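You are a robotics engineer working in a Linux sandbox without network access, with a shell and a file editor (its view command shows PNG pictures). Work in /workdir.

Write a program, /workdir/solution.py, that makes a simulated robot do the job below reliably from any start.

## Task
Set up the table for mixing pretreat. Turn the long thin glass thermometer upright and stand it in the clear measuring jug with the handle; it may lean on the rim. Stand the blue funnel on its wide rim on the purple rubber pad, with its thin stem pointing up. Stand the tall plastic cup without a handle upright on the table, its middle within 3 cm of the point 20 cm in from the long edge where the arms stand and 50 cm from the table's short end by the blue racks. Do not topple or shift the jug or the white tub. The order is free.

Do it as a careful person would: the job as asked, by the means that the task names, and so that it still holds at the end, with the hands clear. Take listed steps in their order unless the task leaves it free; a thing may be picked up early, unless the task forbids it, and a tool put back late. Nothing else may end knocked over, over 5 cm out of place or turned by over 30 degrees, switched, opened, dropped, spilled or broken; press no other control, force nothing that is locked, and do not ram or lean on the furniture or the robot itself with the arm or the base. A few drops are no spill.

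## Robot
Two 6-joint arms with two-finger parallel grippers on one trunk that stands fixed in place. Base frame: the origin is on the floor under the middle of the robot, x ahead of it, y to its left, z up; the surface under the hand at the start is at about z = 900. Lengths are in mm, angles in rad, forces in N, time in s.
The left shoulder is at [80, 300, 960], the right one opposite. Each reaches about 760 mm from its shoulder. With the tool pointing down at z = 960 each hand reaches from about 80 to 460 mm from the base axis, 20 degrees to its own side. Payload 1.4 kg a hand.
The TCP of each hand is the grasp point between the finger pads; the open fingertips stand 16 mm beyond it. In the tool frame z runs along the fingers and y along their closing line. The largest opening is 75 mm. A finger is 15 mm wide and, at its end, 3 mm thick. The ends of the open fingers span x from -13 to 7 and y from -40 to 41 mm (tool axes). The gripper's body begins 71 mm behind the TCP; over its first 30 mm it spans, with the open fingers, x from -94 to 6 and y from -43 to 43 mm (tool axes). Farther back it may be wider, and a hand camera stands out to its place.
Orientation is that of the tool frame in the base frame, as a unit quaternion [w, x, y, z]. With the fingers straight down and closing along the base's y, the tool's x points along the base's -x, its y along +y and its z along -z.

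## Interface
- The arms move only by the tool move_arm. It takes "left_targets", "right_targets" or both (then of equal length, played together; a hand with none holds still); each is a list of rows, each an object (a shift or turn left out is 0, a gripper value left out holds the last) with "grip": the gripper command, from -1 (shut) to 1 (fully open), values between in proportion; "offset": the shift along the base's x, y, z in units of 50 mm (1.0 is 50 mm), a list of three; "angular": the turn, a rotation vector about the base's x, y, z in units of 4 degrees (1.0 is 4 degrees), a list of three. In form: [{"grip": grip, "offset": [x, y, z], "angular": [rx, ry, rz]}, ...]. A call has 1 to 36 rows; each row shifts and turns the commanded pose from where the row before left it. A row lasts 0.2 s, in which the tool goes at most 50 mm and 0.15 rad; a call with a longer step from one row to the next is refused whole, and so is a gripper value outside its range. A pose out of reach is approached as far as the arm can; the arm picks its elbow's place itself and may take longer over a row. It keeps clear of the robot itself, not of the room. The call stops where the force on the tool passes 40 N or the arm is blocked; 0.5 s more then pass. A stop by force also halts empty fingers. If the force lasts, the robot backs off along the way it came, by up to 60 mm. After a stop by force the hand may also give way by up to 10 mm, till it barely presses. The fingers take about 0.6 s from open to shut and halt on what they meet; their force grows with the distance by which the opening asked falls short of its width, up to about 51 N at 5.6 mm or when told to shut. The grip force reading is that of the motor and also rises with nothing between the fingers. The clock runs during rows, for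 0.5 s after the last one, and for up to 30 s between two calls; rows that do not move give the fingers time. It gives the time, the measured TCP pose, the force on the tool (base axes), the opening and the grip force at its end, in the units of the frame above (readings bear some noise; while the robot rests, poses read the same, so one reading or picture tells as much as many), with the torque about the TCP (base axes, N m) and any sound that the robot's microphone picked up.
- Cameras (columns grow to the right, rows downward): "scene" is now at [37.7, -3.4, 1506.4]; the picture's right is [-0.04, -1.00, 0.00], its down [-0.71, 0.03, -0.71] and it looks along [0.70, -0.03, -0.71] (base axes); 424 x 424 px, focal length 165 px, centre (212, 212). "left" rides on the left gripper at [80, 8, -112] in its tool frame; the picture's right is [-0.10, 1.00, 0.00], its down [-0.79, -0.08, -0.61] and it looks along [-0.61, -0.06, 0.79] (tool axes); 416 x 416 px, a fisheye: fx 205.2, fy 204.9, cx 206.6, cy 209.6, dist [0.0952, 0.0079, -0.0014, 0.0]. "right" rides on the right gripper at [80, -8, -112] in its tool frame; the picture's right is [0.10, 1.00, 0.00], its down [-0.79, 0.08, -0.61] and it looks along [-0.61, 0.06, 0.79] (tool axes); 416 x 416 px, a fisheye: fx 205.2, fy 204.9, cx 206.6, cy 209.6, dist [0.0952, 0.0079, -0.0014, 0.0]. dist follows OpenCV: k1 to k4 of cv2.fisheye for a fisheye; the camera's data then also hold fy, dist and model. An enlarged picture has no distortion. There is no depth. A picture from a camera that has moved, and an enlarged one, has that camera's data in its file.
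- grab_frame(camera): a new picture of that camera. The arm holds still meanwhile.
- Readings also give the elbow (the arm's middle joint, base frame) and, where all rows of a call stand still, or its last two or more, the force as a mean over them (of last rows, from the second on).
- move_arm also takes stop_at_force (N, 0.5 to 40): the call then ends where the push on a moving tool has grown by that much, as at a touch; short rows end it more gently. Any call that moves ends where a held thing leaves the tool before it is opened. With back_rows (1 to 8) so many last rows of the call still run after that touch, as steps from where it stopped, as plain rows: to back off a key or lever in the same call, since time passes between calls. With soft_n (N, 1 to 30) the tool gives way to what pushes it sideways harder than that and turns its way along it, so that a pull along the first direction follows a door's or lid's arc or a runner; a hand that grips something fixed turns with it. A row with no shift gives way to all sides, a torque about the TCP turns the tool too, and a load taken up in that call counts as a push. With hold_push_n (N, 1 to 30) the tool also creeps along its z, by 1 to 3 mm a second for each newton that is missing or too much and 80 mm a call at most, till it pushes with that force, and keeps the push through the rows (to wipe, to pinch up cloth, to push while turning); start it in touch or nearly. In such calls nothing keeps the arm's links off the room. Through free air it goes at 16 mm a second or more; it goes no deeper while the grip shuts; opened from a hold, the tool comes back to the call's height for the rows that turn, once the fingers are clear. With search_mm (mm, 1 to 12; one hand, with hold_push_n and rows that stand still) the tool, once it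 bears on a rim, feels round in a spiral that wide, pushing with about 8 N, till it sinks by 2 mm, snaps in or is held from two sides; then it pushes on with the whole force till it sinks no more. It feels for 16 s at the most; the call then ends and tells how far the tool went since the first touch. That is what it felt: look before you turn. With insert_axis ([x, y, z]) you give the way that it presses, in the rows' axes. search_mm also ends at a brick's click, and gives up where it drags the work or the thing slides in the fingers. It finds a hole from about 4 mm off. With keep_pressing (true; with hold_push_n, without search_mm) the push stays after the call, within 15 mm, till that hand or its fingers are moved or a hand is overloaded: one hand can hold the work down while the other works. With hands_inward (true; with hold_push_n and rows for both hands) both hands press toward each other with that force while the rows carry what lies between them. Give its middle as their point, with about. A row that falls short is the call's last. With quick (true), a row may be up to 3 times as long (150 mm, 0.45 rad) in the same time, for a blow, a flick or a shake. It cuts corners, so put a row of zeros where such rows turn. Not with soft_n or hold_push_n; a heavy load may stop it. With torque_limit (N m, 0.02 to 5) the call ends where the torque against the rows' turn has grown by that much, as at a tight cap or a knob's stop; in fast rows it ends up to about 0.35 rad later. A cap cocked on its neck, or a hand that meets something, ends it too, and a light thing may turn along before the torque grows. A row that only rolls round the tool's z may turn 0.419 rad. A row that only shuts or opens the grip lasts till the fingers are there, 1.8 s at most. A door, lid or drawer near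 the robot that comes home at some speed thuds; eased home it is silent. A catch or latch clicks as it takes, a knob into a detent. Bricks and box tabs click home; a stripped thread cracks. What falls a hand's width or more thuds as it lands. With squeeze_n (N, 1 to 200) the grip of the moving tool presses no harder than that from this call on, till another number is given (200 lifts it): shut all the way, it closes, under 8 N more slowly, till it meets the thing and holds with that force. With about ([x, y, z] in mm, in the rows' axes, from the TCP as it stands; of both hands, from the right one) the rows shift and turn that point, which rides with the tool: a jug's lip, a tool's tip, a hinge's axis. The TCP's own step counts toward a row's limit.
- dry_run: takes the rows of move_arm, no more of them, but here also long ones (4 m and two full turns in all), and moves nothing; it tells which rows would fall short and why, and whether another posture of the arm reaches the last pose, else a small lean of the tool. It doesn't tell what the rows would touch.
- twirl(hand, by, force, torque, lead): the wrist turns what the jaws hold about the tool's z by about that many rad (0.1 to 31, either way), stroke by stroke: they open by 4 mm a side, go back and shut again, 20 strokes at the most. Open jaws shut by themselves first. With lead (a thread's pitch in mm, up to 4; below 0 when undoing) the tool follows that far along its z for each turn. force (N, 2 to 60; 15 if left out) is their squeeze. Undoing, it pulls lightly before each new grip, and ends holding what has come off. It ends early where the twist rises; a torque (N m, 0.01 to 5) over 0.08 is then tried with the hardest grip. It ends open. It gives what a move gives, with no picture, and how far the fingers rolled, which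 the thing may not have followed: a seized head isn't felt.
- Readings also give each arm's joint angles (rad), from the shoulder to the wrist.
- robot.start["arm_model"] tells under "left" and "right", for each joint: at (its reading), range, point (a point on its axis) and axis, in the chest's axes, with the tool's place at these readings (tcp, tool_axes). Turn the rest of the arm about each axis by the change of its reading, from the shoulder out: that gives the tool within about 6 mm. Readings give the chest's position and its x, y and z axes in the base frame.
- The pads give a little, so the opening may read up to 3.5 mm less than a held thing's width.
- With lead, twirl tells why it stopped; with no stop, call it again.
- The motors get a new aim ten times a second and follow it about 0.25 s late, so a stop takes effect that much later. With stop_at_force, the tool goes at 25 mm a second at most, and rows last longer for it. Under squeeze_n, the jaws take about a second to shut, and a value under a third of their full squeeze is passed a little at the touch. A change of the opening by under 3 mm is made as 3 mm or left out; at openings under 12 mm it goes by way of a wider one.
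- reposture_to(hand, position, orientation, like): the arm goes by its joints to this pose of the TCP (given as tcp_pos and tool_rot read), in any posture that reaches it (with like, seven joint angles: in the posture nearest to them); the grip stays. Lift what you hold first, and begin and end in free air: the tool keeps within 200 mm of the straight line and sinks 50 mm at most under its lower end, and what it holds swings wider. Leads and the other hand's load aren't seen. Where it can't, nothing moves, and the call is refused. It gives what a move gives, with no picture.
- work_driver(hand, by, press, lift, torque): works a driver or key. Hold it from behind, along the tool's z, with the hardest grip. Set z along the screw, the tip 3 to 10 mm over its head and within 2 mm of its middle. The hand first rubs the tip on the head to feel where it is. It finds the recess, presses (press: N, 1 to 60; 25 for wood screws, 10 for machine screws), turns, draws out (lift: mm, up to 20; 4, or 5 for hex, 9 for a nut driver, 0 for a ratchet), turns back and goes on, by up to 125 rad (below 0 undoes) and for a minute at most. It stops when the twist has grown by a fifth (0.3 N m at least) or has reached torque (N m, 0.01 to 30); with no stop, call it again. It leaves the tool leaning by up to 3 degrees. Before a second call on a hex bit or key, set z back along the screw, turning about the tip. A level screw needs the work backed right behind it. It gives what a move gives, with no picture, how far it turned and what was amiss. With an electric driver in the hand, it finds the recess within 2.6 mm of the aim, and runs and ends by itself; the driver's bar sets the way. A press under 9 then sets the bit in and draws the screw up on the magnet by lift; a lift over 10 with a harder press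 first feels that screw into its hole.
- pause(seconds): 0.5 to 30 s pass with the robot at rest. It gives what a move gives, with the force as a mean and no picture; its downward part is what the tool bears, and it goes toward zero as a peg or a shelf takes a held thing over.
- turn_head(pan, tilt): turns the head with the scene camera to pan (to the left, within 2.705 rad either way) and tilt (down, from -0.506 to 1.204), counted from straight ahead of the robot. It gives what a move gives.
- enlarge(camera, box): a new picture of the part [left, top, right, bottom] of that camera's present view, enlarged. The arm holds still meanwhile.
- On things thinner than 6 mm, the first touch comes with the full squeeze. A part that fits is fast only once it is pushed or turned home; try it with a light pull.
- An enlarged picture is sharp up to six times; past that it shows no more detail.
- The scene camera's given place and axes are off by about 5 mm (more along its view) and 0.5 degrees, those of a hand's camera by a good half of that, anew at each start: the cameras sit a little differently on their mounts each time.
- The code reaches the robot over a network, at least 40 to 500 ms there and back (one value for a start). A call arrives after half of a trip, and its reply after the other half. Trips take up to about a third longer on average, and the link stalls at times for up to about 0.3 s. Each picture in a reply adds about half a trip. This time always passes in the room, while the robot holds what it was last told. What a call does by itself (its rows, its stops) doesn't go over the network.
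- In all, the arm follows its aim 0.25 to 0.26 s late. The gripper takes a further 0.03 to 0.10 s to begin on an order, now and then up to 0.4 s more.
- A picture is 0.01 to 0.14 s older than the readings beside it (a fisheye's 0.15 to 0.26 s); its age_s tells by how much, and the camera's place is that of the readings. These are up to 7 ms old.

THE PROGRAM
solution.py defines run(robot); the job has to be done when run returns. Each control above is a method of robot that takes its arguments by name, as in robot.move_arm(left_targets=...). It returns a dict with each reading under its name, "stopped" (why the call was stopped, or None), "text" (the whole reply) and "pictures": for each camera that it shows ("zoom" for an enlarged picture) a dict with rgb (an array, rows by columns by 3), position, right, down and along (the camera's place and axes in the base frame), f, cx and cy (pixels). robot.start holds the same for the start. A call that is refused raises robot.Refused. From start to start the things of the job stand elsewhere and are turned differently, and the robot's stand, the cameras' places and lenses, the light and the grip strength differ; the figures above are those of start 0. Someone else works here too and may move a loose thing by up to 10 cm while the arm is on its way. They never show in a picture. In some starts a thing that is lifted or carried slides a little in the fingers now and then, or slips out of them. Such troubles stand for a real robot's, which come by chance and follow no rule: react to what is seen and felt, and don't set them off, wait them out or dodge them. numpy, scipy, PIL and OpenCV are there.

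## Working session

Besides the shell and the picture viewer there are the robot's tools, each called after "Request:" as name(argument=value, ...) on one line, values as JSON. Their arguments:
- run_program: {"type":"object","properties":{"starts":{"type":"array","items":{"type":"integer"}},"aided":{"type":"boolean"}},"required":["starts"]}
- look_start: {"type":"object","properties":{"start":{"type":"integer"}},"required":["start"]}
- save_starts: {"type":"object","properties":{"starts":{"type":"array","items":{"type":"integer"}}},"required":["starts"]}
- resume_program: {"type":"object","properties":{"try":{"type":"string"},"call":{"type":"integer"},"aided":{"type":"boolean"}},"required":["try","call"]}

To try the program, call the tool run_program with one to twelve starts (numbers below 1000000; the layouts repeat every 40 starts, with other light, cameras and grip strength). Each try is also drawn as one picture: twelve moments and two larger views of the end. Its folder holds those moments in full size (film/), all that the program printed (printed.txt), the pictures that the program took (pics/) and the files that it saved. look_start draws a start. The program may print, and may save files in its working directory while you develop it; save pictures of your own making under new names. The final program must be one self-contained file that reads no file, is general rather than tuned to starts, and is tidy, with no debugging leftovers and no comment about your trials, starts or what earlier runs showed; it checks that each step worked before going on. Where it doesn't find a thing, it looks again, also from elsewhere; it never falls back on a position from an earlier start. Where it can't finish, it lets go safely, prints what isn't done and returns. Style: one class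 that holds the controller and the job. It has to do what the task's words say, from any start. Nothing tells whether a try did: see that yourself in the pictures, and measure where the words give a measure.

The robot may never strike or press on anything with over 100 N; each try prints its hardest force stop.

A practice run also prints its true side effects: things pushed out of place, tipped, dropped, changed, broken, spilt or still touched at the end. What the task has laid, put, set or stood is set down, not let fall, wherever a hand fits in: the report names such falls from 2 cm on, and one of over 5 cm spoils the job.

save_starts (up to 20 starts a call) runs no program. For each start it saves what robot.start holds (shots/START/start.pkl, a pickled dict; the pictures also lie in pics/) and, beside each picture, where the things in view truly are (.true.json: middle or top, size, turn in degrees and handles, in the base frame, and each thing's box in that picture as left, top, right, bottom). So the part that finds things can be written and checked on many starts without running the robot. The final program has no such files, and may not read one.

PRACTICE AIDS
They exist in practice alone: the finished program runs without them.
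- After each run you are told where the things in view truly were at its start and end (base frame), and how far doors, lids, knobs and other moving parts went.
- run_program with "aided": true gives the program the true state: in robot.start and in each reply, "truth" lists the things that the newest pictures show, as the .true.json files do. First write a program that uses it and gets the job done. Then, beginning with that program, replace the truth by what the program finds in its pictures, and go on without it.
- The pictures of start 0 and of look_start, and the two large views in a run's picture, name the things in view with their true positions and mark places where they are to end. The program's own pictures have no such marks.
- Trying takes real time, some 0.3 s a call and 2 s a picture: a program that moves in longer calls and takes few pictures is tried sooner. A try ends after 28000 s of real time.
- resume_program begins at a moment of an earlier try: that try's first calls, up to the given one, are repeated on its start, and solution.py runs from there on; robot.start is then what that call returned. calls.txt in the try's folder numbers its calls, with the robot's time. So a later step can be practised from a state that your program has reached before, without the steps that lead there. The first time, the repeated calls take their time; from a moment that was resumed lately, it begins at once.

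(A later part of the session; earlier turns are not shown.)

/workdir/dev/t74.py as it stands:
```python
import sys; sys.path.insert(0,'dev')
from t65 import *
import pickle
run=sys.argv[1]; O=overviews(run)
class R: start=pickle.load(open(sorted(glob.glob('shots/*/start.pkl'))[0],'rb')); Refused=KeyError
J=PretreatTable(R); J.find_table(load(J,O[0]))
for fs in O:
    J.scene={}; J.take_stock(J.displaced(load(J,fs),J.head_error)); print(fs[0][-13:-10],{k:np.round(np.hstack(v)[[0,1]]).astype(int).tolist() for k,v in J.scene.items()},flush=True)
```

Request:
run_program(starts=[6193,6194,6195,6196,6197,6198,6199,6200,6201,6202])

```text
start 6193: the program ran to its end; ended at 282 s after 159 calls; force stops 0; side effects: none; picture: runs/093_start6193/film.png
truly, at the start (base frame, mm): lab thermometer middle [446.0, -18.0, 905.0], turned -116.0 degrees; measuring jug middle [617.0, -300.0, 972.0], turned 121.0 degrees; funnel middle [663.0, 77.0, 962.0], turned -82.0 degrees; rubber pad middle [571.0, 267.0, 906.0], turned 87.0 degrees; plastic cup middle [772.0, 386.0, 970.0], turned -39.0 degrees; white table far end top [730.0, -20.0, 900.0], turned 0.0 degrees; white ink tub middle [994.0, 124.0, 954.0], turned 84.0 degrees; sleeve hoop middle [477.0, -604.0, 989.0], turned -16.0 degrees; sleeve hoop middle [493.0, -610.0, 974.0], turned 0.0 degrees
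truly, at the end (base frame, mm): lab thermometer middle [572.0, -314.0, 1053.0], turned -171.0 degrees; measuring jug middle [616.0, -301.0, 972.0], turned 121.0 degrees; funnel middle [573.0, 253.0, 974.0], turned -50.0 degrees; rubber pad middle [571.0, 267.0, 906.0], turned 87.0 degrees; plastic cup middle [556.0, -4.0, 970.0], turned -70.0 degrees; white table far end top [730.0, -20.0, 900.0], turned 0.0 degrees; white ink tub middle [994.0, 124.0, 954.0], turned 84.0 degrees; bar clamp middle [372.0, -804.0, 791.0], turned 0.0 degrees; sleeve hoop middle [477.0, -604.0, 989.0], turned -16.0 degrees
truly, parts that move: second cuff lock turns from 0 (shut) to 100 (open) degrees: -1 at the start, -1 to -1 on the way, -1 at the end
Drawing the cup nearer: the left hand does not see the cup where it was
The table is set.

start 6194: the program ran to its end; ended at 223 s after 120 calls; force stops 0; side effects: none; picture: runs/093_start6194/film.png
truly, at the start (base frame, mm): lab thermometer middle [400.0, -70.0, 905.0], turned 154.0 degrees; measuring jug middle [519.0, -311.0, 972.0], turned -174.0 degrees; funnel middle [672.0, 13.0, 962.0], turned -178.0 degrees; rubber pad middle [549.0, 186.0, 906.0], turned -40.0 degrees; plastic cup middle [625.0, 337.0, 970.0], turned -13.0 degrees; white table far end top [680.0, -70.0, 900.0], turned 0.0 degrees; white ink tub middle [880.0, -6.0, 954.0], turned -91.0 degrees; sleeve hoop middle [427.0, -654.0, 989.0], turned -16.0 degrees; sleeve hoop middle [443.0, -660.0, 974.0], turned 0.0 degrees; bar clamp middle [322.0, -854.0, 791.0], turned 0.0 degrees
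truly, at the end (base frame, mm): lab thermometer middle [482.0, -310.0, 1053.0], turned -176.0 degrees; measuring jug middle [519.0, -311.0, 972.0], turned -174.0 degrees; funnel middle [540.0, 181.0, 974.0], turned -169.0 degrees; rubber pad middle [549.0, 186.0, 906.0], turned -40.0 degrees; plastic cup middle [508.0, -43.0, 970.0], turned -49.0 degrees; white table far end top [680.0, -70.0, 900.0], turned 0.0 degrees; white ink tub middle [880.0, -6.0, 954.0], turned -91.0 degrees; sleeve hoop middle [427.0, -654.0, 989.0], turned -16.0 degrees; sleeve hoop middle [443.0, -660.0, 974.0], turned 0.0 degrees; bar clamp middle [322.0, -854.0, 791.0], turned 0.0 degrees
The table is set.

start 6195: the program ran to its end; ended at 333 s after 156 calls; force stops 0; side effects: none; picture: runs/093_start6195/film.png
truly, at the start (base frame, mm): lab thermometer middle [586.0, -98.0, 905.0], turned 108.0 degrees; measuring jug middle [412.0, -348.0, 972.0], turned 172.0 degrees; funnel middle [737.0, -86.0, 962.0], turned 168.0 degrees; rubber pad middle [565.0, 282.0, 906.0], turned 166.0 degrees; plastic cup middle [726.0, 118.0, 970.0], turned 87.0 degrees; white table far end top [680.0, -120.0, 900.0], turned 0.0 degrees; white ink tub middle [902.0, -142.0, 954.0], turned 30.0 degrees; sleeve hoop middle [427.0, -704.0, 989.0], turned -16.0 degrees; sleeve hoop middle [443.0, -710.0, 974.0], turned 0.0 degrees
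truly, at the end (base frame, mm): lab thermometer middle [388.0, -315.0, 1053.0], turned 137.0 degrees; measuring jug middle [412.0, -348.0, 972.0], turned 172.0 degrees; funnel middle [544.0, 274.0, 974.0], turned -138.0 degrees; rubber pad middle [565.0, 282.0, 906.0], turned 166.0 degrees; plastic cup middle [508.0, -115.0, 970.0], turned 68.0 degrees; white ink tub middle [902.0, -142.0, 954.0], turned 30.0 degrees; sleeve hoop middle [427.0, -704.0, 989.0], turned -16.0 degrees; sleeve hoop middle [443.0, -710.0, 974.0], turned 0.0 degrees
Moving the rod: the right hand does not see the rod where it was
The table is set.

start 6196: the program ran to its end; ended at 344 s after 185 calls; force stops 0; side effects: none; picture: runs/093_start6196/film.png
truly, at the start (base frame, mm): lab thermometer middle [483.0, -96.0, 905.0], turned -68.0 degrees; measuring jug middle [513.0, -383.0, 972.0], turned 175.0 degrees; funnel middle [702.0, 38.0, 962.0], turned 162.0 degrees; rubber pad middle [457.0, 188.0, 906.0], turned -31.0 degrees; plastic cup middle [668.0, 191.0, 970.0], turned 16.0 degrees; white table far end top [730.0, -170.0, 900.0], turned 0.0 degrees; white ink tub middle [876.0, -84.0, 954.0], turned -3.0 degrees
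truly, at the end (base frame, mm): lab thermometer middle [476.0, -382.0, 1053.0], turned -176.0 degrees; measuring jug middle [513.0, -383.0, 972.0], turned 175.0 degrees; funnel middle [450.0, 187.0, 974.0], turned 162.0 degrees; rubber pad middle [457.0, 188.0, 906.0], turned -31.0 degrees; plastic cup middle [552.0, -149.0, 970.0], turned -10.0 degrees; white table far end top [730.0, -170.0, 900.0], turned 0.0 degrees; white ink tub middle [876.0, -84.0, 954.0], turned -3.0 degrees
Moving the rod: the right hand does not see the rod where it was
Moving the rod: the right arm stopped: stopped in row 6 (right hand): the held thing left the tool; the commanded pose is now the measured one
The table is set.

start 6197: the program ran to its end; ended at 594 s after 264 calls; force stops 0; side effects: none; picture: runs/093_start6197/film.png
truly, at the start (base frame, mm): lab thermometer middle [516.0, 0.0, 905.0], turned -148.0 degrees; measuring jug middle [574.0, -373.0, 972.0], turned 119.0 degrees; funnel middle [765.0, 2.0, 962.0], turned -178.0 degrees; rubber pad middle [505.0, 199.0, 906.0], turned 43.0 degrees; plastic cup middle [786.0, 141.0, 970.0], turned -7.0 degrees; white table far end top [780.0, -220.0, 900.0], turned 0.0 degrees; white ink tub middle [952.0, -15.0, 954.0], turned 54.0 degrees
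truly, at the end (base frame, mm): lab thermometer middle [529.0, -388.0, 1053.0], turned -170.0 degrees; measuring jug middle [574.0, -373.0, 972.0], turned 119.0 degrees; funnel middle [497.0, 189.0, 974.0], turned -129.0 degrees; rubber pad middle [505.0, 199.0, 906.0], turned 43.0 degrees; plastic cup middle [604.0, -202.0, 970.0], turned -73.0 degrees; white table far end top [780.0, -220.0, 900.0], turned 0.0 degrees; white ink tub middle [952.0, -15.0, 954.0], turned 54.0 degrees
The table is set.

start 6198: the program ran to its end; ended at 378 s after 173 calls; force stops 0; side effects: measuring jug was pushed out of place; picture: runs/093_start6198/film.png
truly, at the start (base frame, mm): lab thermometer middle [465.0, -130.0, 905.0], turned -136.0 degrees; measuring jug middle [623.0, -346.0, 972.0], turned -87.0 degrees; funnel middle [672.0, -58.0, 962.0], turned -76.0 degrees; rubber pad middle [473.0, 273.0, 906.0], turned -75.0 degrees; plastic cup middle [719.0, 194.0, 970.0], turned 91.0 degrees; white ink tub middle [889.0, -4.0, 954.0], turned -144.0 degrees; sleeve hoop middle [427.0, -654.0, 989.0], turned -16.0 degrees; sleeve hoop middle [443.0, -660.0, 974.0], turned 0.0 degrees; bar clamp middle [322.0, -854.0, 791.0], turned 0.0 degrees
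truly, at the end (base frame, mm): lab thermometer middle [612.0, -346.0, 1053.0], turned 142.0 degrees; measuring jug middle [649.0, -396.0, 972.0], turned -93.0 degrees; funnel middle [475.0, 267.0, 974.0], turned -51.0 degrees; rubber pad middle [473.0, 273.0, 906.0], turned -75.0 degrees; plastic cup middle [496.0, -46.0, 970.0], turned 58.0 degrees; white ink tub middle [889.0, -4.0, 954.0], turned -144.0 degrees; sleeve hoop middle [427.0, -654.0, 989.0], turned -16.0 degrees; sleeve hoop middle [443.0, -660.0, 974.0], turned 0.0 degrees; bar clamp middle [322.0, -854.0, 791.0], turned 0.0 degrees
truly, parts that move: second cuff lock turns from 0 (shut) to 100 (open) degrees: -1 at the start, -1 to -1 on the way, -1 at the end
Moving the rod: the thermometer has swung round in the fingers
The table is set.

start 6199: the program ran to its end; ended at 322 s after 183 calls; force stops 0; side effects: none; picture: runs/093_start6199/film.png
truly, at the start (base frame, mm): lab thermometer middle [426.0, -34.0, 905.0], turned -38.0 degrees; measuring jug middle [482.0, -283.0, 972.0], turned -77.0 degrees; funnel middle [673.0, -111.0, 962.0], turned -177.0 degrees; rubber pad middle [443.0, 251.0, 906.0], turned 5.0 degrees; plastic cup middle [680.0, 265.0, 970.0], turned -134.0 degrees; white table far end top [680.0, -20.0, 900.0], turned 0.0 degrees; white ink tub middle [931.0, -19.0, 954.0], turned -146.0 degrees; sleeve hoop middle [427.0, -604.0, 989.0], turned -16.0 degrees; sleeve hoop middle [443.0, -610.0, 974.0], turned 0.0 degrees; bar clamp middle [322.0, -804.0, 791.0], turned 0.0 degrees; sleeve platen middle [473.0, -809.0, 941.0], turned 0.0 degrees
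truly, at the end (base frame, mm): lab thermometer middle [441.0, -233.0, 1053.0], turned 136.0 degrees; measuring jug middle [482.0, -283.0, 972.0], turned -77.0 degrees; funnel middle [437.0, 225.0, 974.0], turned -122.0 degrees; rubber pad middle [443.0, 251.0, 906.0], turned 5.0 degrees; plastic cup middle [496.0, -21.0, 970.0], turned -160.0 degrees; white ink tub middle [931.0, -19.0, 954.0], turned -146.0 degrees; sleeve hoop middle [427.0, -604.0, 989.0], turned -16.0 degrees; bar clamp middle [322.0, -804.0, 791.0], turned 0.0 degrees; sleeve hoop middle [443.0, -610.0, 974.0], turned 0.0 degrees
The table is set.

start 6200: the program ran to its end; ended at 200 s after 117 calls; force stops 0; side effects: none; picture: runs/093_start6200/film.png
truly, at the start (base frame, mm): lab thermometer middle [449.0, -94.0, 905.0], turned -45.0 degrees; measuring jug middle [621.0, -336.0, 972.0], turned -3.0 degrees; funnel middle [686.0, -15.0, 962.0], turned -116.0 degrees; rubber pad middle [500.0, 301.0, 906.0], turned 146.0 degrees; plastic cup middle [677.0, 376.0, 970.0], turned -126.0 degrees; white table far end top [680.0, -20.0, 900.0], turned 0.0 degrees; white ink tub middle [963.0, 170.0, 954.0], turned -148.0 degrees; sleeve hoop middle [427.0, -604.0, 989.0], turned -16.0 degrees; sleeve hoop middle [443.0, -610.0, 974.0], turned 0.0 degrees; bar clamp middle [322.0, -804.0, 791.0], turned 0.0 degrees; sleeve platen middle [473.0, -809.0, 941.0], turned 0.0 degrees
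truly, at the end (base frame, mm): lab thermometer middle [543.0, -332.0, 1051.0], turned -178.0 degrees; measuring jug middle [621.0, -336.0, 972.0], turned -3.0 degrees; funnel middle [507.0, 289.0, 974.0], turned -76.0 degrees; rubber pad middle [500.0, 301.0, 906.0], turned 146.0 degrees; plastic cup middle [505.0, -6.0, 970.0], turned -167.0 degrees; white table far end top [680.0, -20.0, 900.0], turned 0.0 degrees; white ink tub middle [963.0, 170.0, 954.0], turned -148.0 degrees; sleeve hoop middle [427.0, -604.0, 989.0], turned -16.0 degrees; bar clamp middle [322.0, -804.0, 791.0], turned 0.0 degrees; sleeve hoop middle [443.0, -610.0, 974.0], turned 0.0 degrees
truly, parts that move: second cuff lock turns from 0 (shut) to 100 (open) degrees: -1 at the start, -1 to -1 on the way, -1 at the end
The table is set.

start 6201: the program ran to its end; ended at 346 s after 168 calls; force stops 0; side effects: none; picture: runs/093_start6201/film.png
truly, at the start (base frame, mm): lab thermometer middle [433.0, -57.0, 905.0], turned -91.0 degrees; measuring jug middle [575.0, -323.0, 972.0], turned -55.0 degrees; funnel middle [743.0, 10.0, 962.0], turned 103.0 degrees; rubber pad middle [491.0, 287.0, 906.0], turned -82.0 degrees; plastic cup middle [678.0, 287.0, 970.0], turned 92.0 degrees; white table far end top [780.0, -120.0, 900.0], turned 0.0 degrees; white ink tub middle [951.0, 19.0, 954.0], turned 156.0 degrees
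truly, at the end (base frame, mm): lab thermometer middle [516.0, -312.0, 1053.0], turned -172.0 degrees; measuring jug middle [575.0, -323.0, 972.0], turned -55.0 degrees; funnel middle [494.0, 280.0, 974.0], turned 137.0 degrees; rubber pad middle [491.0, 287.0, 906.0], turned -82.0 degrees; plastic cup middle [611.0, -102.0, 970.0], turned 74.0 degrees; white table far end top [780.0, -120.0, 900.0], turned 0.0 degrees; white ink tub middle [951.0, 19.0, 954.0], turned 156.0 degrees
Drawing the funnel nearer: the right hand does not see the funnel where it was
The table is set.

start 6202: the program ran to its end; ended at 660 s after 291 calls; force stops 0; side effects: none; picture: runs/093_start6202/film.png
truly, at the start (base frame, mm): lab thermometer middle [666.0, -251.0, 905.0], turned 178.0 degrees; measuring jug middle [452.0, -507.0, 972.0], turned -53.0 degrees; funnel middle [681.0, -100.0, 962.0], turned 97.0 degrees; rubber pad middle [541.0, 85.0, 906.0], turned 104.0 degrees; plastic cup middle [815.0, 185.0, 970.0], turned 56.0 degrees; white table far end top [680.0, -220.0, 900.0], turned 0.0 degrees; white ink tub middle [920.0, -127.0, 954.0], turned 86.0 degrees; sleeve hoop middle [427.0, -804.0, 989.0], turned -16.0 degrees; sleeve hoop middle [443.0, -810.0, 974.0], turned 0.0 degrees
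truly, at the end (base frame, mm): lab thermometer middle [392.0, -496.0, 1053.0], turned -173.0 degrees; measuring jug middle [452.0, -507.0, 972.0], turned -53.0 degrees; funnel middle [533.0, 89.0, 974.0], turned 137.0 degrees; rubber pad middle [541.0, 85.0, 906.0], turned 104.0 degrees; plastic cup middle [509.0, -202.0, 970.0], turned -27.0 degrees; white table far end top [680.0, -220.0, 900.0], turned 0.0 degrees; white ink tub middle [920.0, -127.0, 954.0], turned 86.0 degrees
Moving the funnel: the right arm stopped: stopped in row 8 (right hand): the held thing left the tool; the commanded pose is now the measured one
The table is set.
```

Request:
run_program(starts=[6203,6204,6205,6206,6207,6208,6209,6210,6211,6212])

```text
start 6203: the program ran to its end; ended at 205 s after 117 calls; force stops 0; side effects: none; picture: runs/094_start6203/film.png
truly, at the start (base frame, mm): lab thermometer middle [425.0, 23.0, 905.0], turned 78.0 degrees; measuring jug middle [374.0, -219.0, 972.0], turned 7.0 degrees; funnel middle [583.0, 103.0, 962.0], turned 93.0 degrees; rubber pad middle [425.0, 329.0, 906.0], turned -111.0 degrees; plastic cup middle [669.0, 311.0, 970.0], turned -103.0 degrees; white table far end top [680.0, 80.0, 900.0], turned 0.0 degrees; white ink tub middle [803.0, 178.0, 954.0], turned 50.0 degrees; sleeve hoop middle [427.0, -504.0, 989.0], turned -16.0 degrees; sleeve hoop middle [443.0, -510.0, 974.0], turned 0.0 degrees; bar clamp middle [322.0, -704.0, 791.0], turned 0.0 degrees; sleeve platen middle [473.0, -709.0, 941.0], turned 0.0 degrees; clamp jaw middle [259.0, -704.0, 774.0], slid to 0.5 (shut 0.0, open -105.0); clamp trigger middle [187.0, -704.0, 691.0], turned to -0.0 degrees (shut 0.0, open 24.0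)
truly, at the end (base frame, mm): lab thermometer middle [325.0, -184.0, 1053.0], turned 133.0 degrees; measuring jug middle [375.0, -219.0, 972.0], turned 8.0 degrees; funnel middle [429.0, 334.0, 974.0], turned 115.0 degrees; rubber pad middle [425.0, 329.0, 906.0], turned -111.0 degrees; plastic cup middle [503.0, 94.0, 970.0], turned -128.0 degrees; white ink tub middle [803.0, 178.0, 954.0], turned 50.0 degrees; bar clamp middle [322.0, -704.0, 791.0], turned 0.0 degrees; sleeve hoop middle [427.0, -504.0, 989.0], turned -16.0 degrees; sleeve hoop middle [443.0, -510.0, 974.0], turned 0.0 degrees
truly, parts that move: clamp jaw slides from 0 (shut) to -105 (open) mm: 0.5 at the start, 0.5 to 0.5 on the way, 0.5 at the end; clamp trigger turns from 0 (shut) to 24 (open) degrees: -0 at the start, -0 to -0 on the way, -0 at the end
The table is set.

start 6204: the program ran to its end; ended at 227 s after 114 calls; force stops 0; side effects: none; picture: runs/094_start6204/film.png
truly, at the start (base frame, mm): lab thermometer middle [401.0, 24.0, 905.0], turned -41.0 degrees; measuring jug middle [418.0, -301.0, 972.0], turned 174.0 degrees; funnel middle [724.0, 66.0, 962.0], turned -31.0 degrees; rubber pad middle [550.0, 225.0, 906.0], turned -104.0 degrees; plastic cup middle [717.0, 353.0, 970.0], turned -21.0 degrees; white table far end top [680.0, -20.0, 900.0], turned 0.0 degrees; white ink tub middle [800.0, 221.0, 954.0], turned 170.0 degrees; sleeve hoop middle [427.0, -604.0, 989.0], turned -16.0 degrees; sleeve hoop middle [443.0, -610.0, 974.0], turned 0.0 degrees; bar clamp middle [322.0, -804.0, 791.0], turned 0.0 degrees; sleeve platen middle [473.0, -809.0, 941.0], turned 0.0 degrees
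truly, at the end (base frame, mm): lab thermometer middle [397.0, -339.0, 1053.0], turned -120.0 degrees; measuring jug middle [418.0, -301.0, 972.0], turned 174.0 degrees; funnel middle [559.0, 219.0, 974.0], turned -22.0 degrees; rubber pad middle [550.0, 225.0, 906.0], turned -104.0 degrees; plastic cup middle [509.0, 2.0, 970.0], turned -57.0 degrees; white table far end top [680.0, -20.0, 900.0], turned 0.0 degrees; white ink tub middle [800.0, 221.0, 954.0], turned 170.0 degrees; sleeve hoop middle [427.0, -604.0, 989.0], turned -16.0 degrees; bar clamp middle [322.0, -804.0, 791.0], turned 0.0 degrees; sleeve hoop middle [443.0, -610.0, 974.0], turned 0.0 degrees
The table is set.

start 6205: the program ran to its end; ended at 248 s after 146 calls; force stops 0; side effects: none; picture: runs/094_start6205/film.png
truly, at the start (base frame, mm): lab thermometer middle [418.0, -108.0, 905.0], turned 126.0 degrees; measuring jug middle [482.0, -472.0, 972.0], turned -61.0 degrees; funnel middle [616.0, -36.0, 962.0], turned 59.0 degrees; rubber pad middle [471.0, 150.0, 906.0], turned -93.0 degrees; plastic cup middle [651.0, 136.0, 970.0], turned -76.0 degrees; white table far end top [730.0, -270.0, 900.0], turned 0.0 degrees; white ink tub middle [823.0, 131.0, 954.0], turned -24.0 degrees
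truly, at the end (base frame, mm): lab thermometer middle [434.0, -423.0, 1053.0], turned 143.0 degrees; measuring jug middle [482.0, -472.0, 972.0], turned -61.0 degrees; funnel middle [475.0, 158.0, 974.0], turned 80.0 degrees; rubber pad middle [471.0, 150.0, 906.0], turned -93.0 degrees; plastic cup middle [552.0, -250.0, 970.0], turned -122.0 degrees; white ink tub middle [823.0, 131.0, 954.0], turned -24.0 degrees
The table is set.

start 6206: the program ran to its end; ended at 370 s after 187 calls; force stops 0; side effects: none; picture: runs/094_start6206/film.png
truly, at the start (base frame, mm): lab thermometer middle [596.0, -27.0, 905.0], turned 74.0 degrees; measuring jug middle [588.0, -383.0, 972.0], turned 30.0 degrees; funnel middle [749.0, -37.0, 962.0], turned -91.0 degrees; rubber pad middle [523.0, 258.0, 906.0], turned -151.0 degrees; plastic cup middle [692.0, 328.0, 970.0], turned -132.0 degrees; white table far end top [830.0, -70.0, 900.0], turned 0.0 degrees; white ink tub middle [991.0, 206.0, 954.0], turned 52.0 degrees; sleeve hoop middle [577.0, -654.0, 989.0], turned -16.0 degrees; sleeve hoop middle [593.0, -660.0, 974.0], turned 0.0 degrees
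truly, at the end (base frame, mm): lab thermometer middle [573.0, -339.0, 1053.0], turned 84.0 degrees; measuring jug middle [588.0, -383.0, 972.0], turned 30.0 degrees; funnel middle [522.0, 245.0, 974.0], turned -66.0 degrees; rubber pad middle [523.0, 258.0, 906.0], turned -151.0 degrees; plastic cup middle [662.0, -47.0, 970.0], turned -143.0 degrees; white ink tub middle [991.0, 206.0, 954.0], turned 52.0 degrees
Moving the rod: the right hand does not see the rod where it was
The table is set.

start 6207: the program ran to its end; ended at 301 s after 167 calls; force stops 0; side effects: none; picture: runs/094_start6207/film.png
truly, at the start (base frame, mm): lab thermometer middle [446.0, 36.0, 905.0], turned 100.0 degrees; measuring jug middle [455.0, -291.0, 972.0], turned 15.0 degrees; funnel middle [656.0, -71.0, 962.0], turned 132.0 degrees; rubber pad middle [453.0, 295.0, 906.0], turned -178.0 degrees; plastic cup middle [612.0, 260.0, 970.0], turned -65.0 degrees; white table far end top [730.0, 30.0, 900.0], turned 0.0 degrees; white ink tub middle [846.0, 202.0, 954.0], turned -139.0 degrees; sleeve hoop middle [477.0, -554.0, 989.0], turned -16.0 degrees; sleeve hoop middle [493.0, -560.0, 974.0], turned 0.0 degrees; bar clamp middle [372.0, -754.0, 791.0], turned 0.0 degrees; clamp jaw middle [309.0, -754.0, 774.0], slid to 0.5 (shut 0.0, open -105.0); sleeve platen middle [523.0, -759.0, 941.0], turned 0.0 degrees
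truly, at the end (base frame, mm): lab thermometer middle [398.0, -309.0, 1024.0], turned -174.0 degrees; measuring jug middle [455.0, -291.0, 972.0], turned 15.0 degrees; funnel middle [439.0, 294.0, 974.0], turned 162.0 degrees; rubber pad middle [453.0, 295.0, 906.0], turned -179.0 degrees; plastic cup middle [548.0, 48.0, 970.0], turned -99.0 degrees; white table far end top [730.0, 30.0, 900.0], turned 0.0 degrees; white ink tub middle [846.0, 202.0, 954.0], turned -139.0 degrees; bar clamp middle [372.0, -754.0, 791.0], turned 0.0 degrees; sleeve hoop middle [477.0, -554.0, 989.0], turned -16.0 degrees
truly, parts that move: clamp jaw slides from 0 (shut) to -105 (open) mm: 0.5 at the start, 0.5 to 0.5 on the way, 0.5 at the end
Moving the rod: the right hand does not see the rod where it was
The table is set.

start 6208: the program ran to its end; ended at 241 s after 118 calls; force stops 0; side effects: none; picture: runs/094_start6208/film.png
truly, at the start (base frame, mm): lab thermometer middle [436.0, 44.0, 905.0], turned -96.0 degrees; measuring jug middle [476.0, -279.0, 972.0], turned 24.0 degrees; funnel middle [592.0, 67.0, 962.0], turned -132.0 degrees; rubber pad middle [468.0, 299.0, 906.0], turned -88.0 degrees; plastic cup middle [691.0, 306.0, 970.0], turned -5.0 degrees; white table far end top [680.0, -20.0, 900.0], turned 0.0 degrees; white ink tub middle [826.0, 200.0, 954.0], turned 177.0 degrees; sleeve hoop middle [427.0, -604.0, 989.0], turned -16.0 degrees; sleeve hoop middle [443.0, -610.0, 974.0], turned 0.0 degrees; bar clamp middle [322.0, -804.0, 791.0], turned 0.0 degrees; sleeve platen middle [473.0, -809.0, 941.0], turned 0.0 degrees
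truly, at the end (base frame, mm): lab thermometer middle [427.0, -247.0, 1053.0], turned 132.0 degrees; measuring jug middle [476.0, -279.0, 972.0], turned 24.0 degrees; funnel middle [464.0, 282.0, 974.0], turned -105.0 degrees; rubber pad middle [468.0, 299.0, 906.0], turned -88.0 degrees; plastic cup middle [513.0, -3.0, 970.0], turned -43.0 degrees; white table far end top [680.0, -20.0, 900.0], turned 0.0 degrees; white ink tub middle [826.0, 200.0, 954.0], turned 177.0 degrees; sleeve hoop middle [427.0, -604.0, 989.0], turned -16.0 degrees; bar clamp middle [322.0, -804.0, 791.0], turned 0.0 degrees; sleeve hoop middle [443.0, -610.0, 974.0], turned 0.0 degrees
The table is set.

start 6209: the program ran to its end; ended at 279 s after 149 calls; force stops 0; side effects: none; picture: runs/094_start6209/film.png
truly, at the start (base frame, mm): lab thermometer middle [470.0, 1.0, 905.0], turned -102.0 degrees; measuring jug middle [481.0, -322.0, 972.0], turned -30.0 degrees; funnel middle [599.0, 7.0, 962.0], turned 96.0 degrees; rubber pad middle [501.0, 227.0, 906.0], turned 18.0 degrees; plastic cup middle [715.0, 173.0, 970.0], turned -13.0 degrees; white table far end top [730.0, -170.0, 900.0], turned 0.0 degrees; white ink tub middle [933.0, 44.0, 954.0], turned 141.0 degrees
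truly, at the end (base frame, mm): lab thermometer middle [415.0, -314.0, 1053.0], turned -175.0 degrees; measuring jug middle [481.0, -322.0, 972.0], turned -30.0 degrees; funnel middle [497.0, 229.0, 974.0], turned 122.0 degrees; rubber pad middle [501.0, 227.0, 906.0], turned 18.0 degrees; plastic cup middle [562.0, -152.0, 970.0], turned -40.0 degrees; white table far end top [730.0, -170.0, 900.0], turned 0.0 degrees; white ink tub middle [933.0, 44.0, 954.0], turned 141.0 degrees
The table is set.

start 6210: the program ran to its end; ended at 260 s after 118 calls; force stops 0; side effects: none; picture: runs/094_start6210/film.png
truly, at the start (base frame, mm): lab thermometer middle [523.0, -5.0, 905.0], turned -102.0 degrees; measuring jug middle [549.0, -348.0, 972.0], turned 50.0 degrees; funnel middle [680.0, 41.0, 962.0], turned -13.0 degrees; rubber pad middle [542.0, 270.0, 906.0], turned 46.0 degrees; plastic cup middle [697.0, 187.0, 970.0], turned -107.0 degrees; white table far end top [830.0, -70.0, 900.0], turned 0.0 degrees; white ink tub middle [955.0, 176.0, 954.0], turned 102.0 degrees
truly, at the end (base frame, mm): lab thermometer middle [512.0, -393.0, 1023.0], turned -131.0 degrees; measuring jug middle [549.0, -348.0, 972.0], turned 50.0 degrees; funnel middle [555.0, 264.0, 974.0], turned 7.0 degrees; rubber pad middle [542.0, 270.0, 906.0], turned 46.0 degrees; plastic cup middle [651.0, -56.0, 970.0], turned -139.0 degrees; white ink tub middle [955.0, 176.0, 954.0], turned 102.0 degrees
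The table is set.

start 6211: the program ran to its end; ended at 293 s after 145 calls; force stops 0; side effects: none; picture: runs/094_start6211/film.png
truly, at the start (base frame, mm): lab thermometer middle [431.0, 5.0, 905.0], turned 88.0 degrees; measuring jug middle [377.0, -337.0, 972.0], turned 18.0 degrees; funnel middle [597.0, -20.0, 962.0], turned 96.0 degrees; rubber pad middle [397.0, 258.0, 906.0], turned 79.0 degrees; plastic cup middle [643.0, 285.0, 970.0], turned -94.0 degrees; white table far end top [680.0, -20.0, 900.0], turned 0.0 degrees; white ink tub middle [687.0, 140.0, 954.0], turned 62.0 degrees; sleeve hoop middle [427.0, -604.0, 989.0], turned -16.0 degrees; sleeve hoop middle [443.0, -610.0, 974.0], turned 0.0 degrees; bar clamp middle [322.0, -804.0, 791.0], turned 0.0 degrees; sleeve platen middle [473.0, -809.0, 941.0], turned 0.0 degrees; lid middle [687.0, 140.0, 1006.0], turned 62.0 degrees
truly, at the end (base frame, mm): lab thermometer middle [327.0, -305.0, 1053.0], turned 134.0 degrees; measuring jug middle [377.0, -337.0, 972.0], turned 18.0 degrees; funnel middle [385.0, 262.0, 974.0], turned 119.0 degrees; rubber pad middle [397.0, 258.0, 906.0], turned 79.0 degrees; plastic cup middle [501.0, -16.0, 970.0], turned -128.0 degrees; white ink tub middle [687.0, 140.0, 954.0], turned 62.0 degrees; sleeve hoop middle [427.0, -604.0, 989.0], turned -16.0 degrees; bar clamp middle [322.0, -804.0, 791.0], turned 0.0 degrees; sleeve hoop middle [443.0, -610.0, 974.0], turned 0.0 degrees
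The table is set.

start 6212: the program ran to its end; ended at 361 s after 153 calls; force stops 0; side effects: none; picture: runs/094_start6212/film.png
truly, at the start (base frame, mm): lab thermometer middle [422.0, -136.0, 905.0], turned -40.0 degrees; measuring jug middle [415.0, -332.0, 972.0], turned -178.0 degrees; funnel middle [721.0, -90.0, 962.0], turned -22.0 degrees; rubber pad middle [381.0, 121.0, 906.0], turned 3.0 degrees; plastic cup middle [620.0, 261.0, 970.0], turned -94.0 degrees; white table far end top [680.0, -20.0, 900.0], turned 0.0 degrees; white ink tub middle [815.0, 134.0, 954.0], turned -163.0 degrees; sleeve hoop middle [427.0, -604.0, 989.0], turned -16.0 degrees; sleeve hoop middle [443.0, -610.0, 974.0], turned 0.0 degrees; bar clamp middle [322.0, -804.0, 791.0], turned 0.0 degrees; sleeve platen middle [473.0, -809.0, 941.0], turned 0.0 degrees
truly, at the end (base frame, mm): lab thermometer middle [378.0, -334.0, 1053.0], turned -174.0 degrees; measuring jug middle [415.0, -332.0, 972.0], turned -178.0 degrees; funnel middle [388.0, 123.0, 974.0], turned 8.0 degrees; rubber pad middle [381.0, 121.0, 906.0], turned 3.0 degrees; plastic cup middle [503.0, -10.0, 970.0], turned -121.0 degrees; white ink tub middle [815.0, 134.0, 954.0], turned -163.0 degrees; sleeve hoop middle [427.0, -604.0, 989.0], turned -16.0 degrees; bar clamp middle [322.0, -804.0, 791.0], turned 0.0 degrees; sleeve hoop middle [443.0, -610.0, 974.0], turned 0.0 degrees
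Moving the rod: the right hand does not see the rod where it was
The table is set.
```

```bash
cd /workdir && cmp solution.py clean_091.py && echo same && ls runs/093_start6198 && cat runs/093_start6198/printed.txt && python3 dev/t74.py runs/093_start6198 2>&1 | tail -40
```

```text
same
calls.txt
film
film.png
pics
printed.txt
solution.py
Moving the rod: the thermometer has swung round in the fingers
The table is set.
011 {'pad': [466, 275], 'rod': [567, -24], 'funnel': [665, -46], 'cup': [715, 197], 'jug': [617, -330], 'tub': [875, -2]}
026 {'pad': [466, 275], 'rod': [567, -24], 'funnel': [665, -46], 'cup': [715, 197], 'jug': [617, -331], 'tub': [886, -2]}
060 {'pad': [466, 276], 'rod': [567, -24], 'funnel': [464, 280], 'cup': [715, 197], 'jug': [617, -331], 'tub': [886, -2]}
124 {'pad': [466, 276], 'rod': [416, -4], 'funnel': [464, 280], 'cup': [492, -45], 'jug': [617, -331], 'tub': [875, -2]}
161 {'pad': [466, 276], 'rod': [365, -88], 'funnel': [464, 280], 'cup': [492, -45], 'jug': [645, -381], 'tub': [886, -2]}
204 {'pad': [466, 276], 'funnel': [464, 280], 'cup': [492, -45], 'jug': [645, -381], 'tub': [886, -2]}
```

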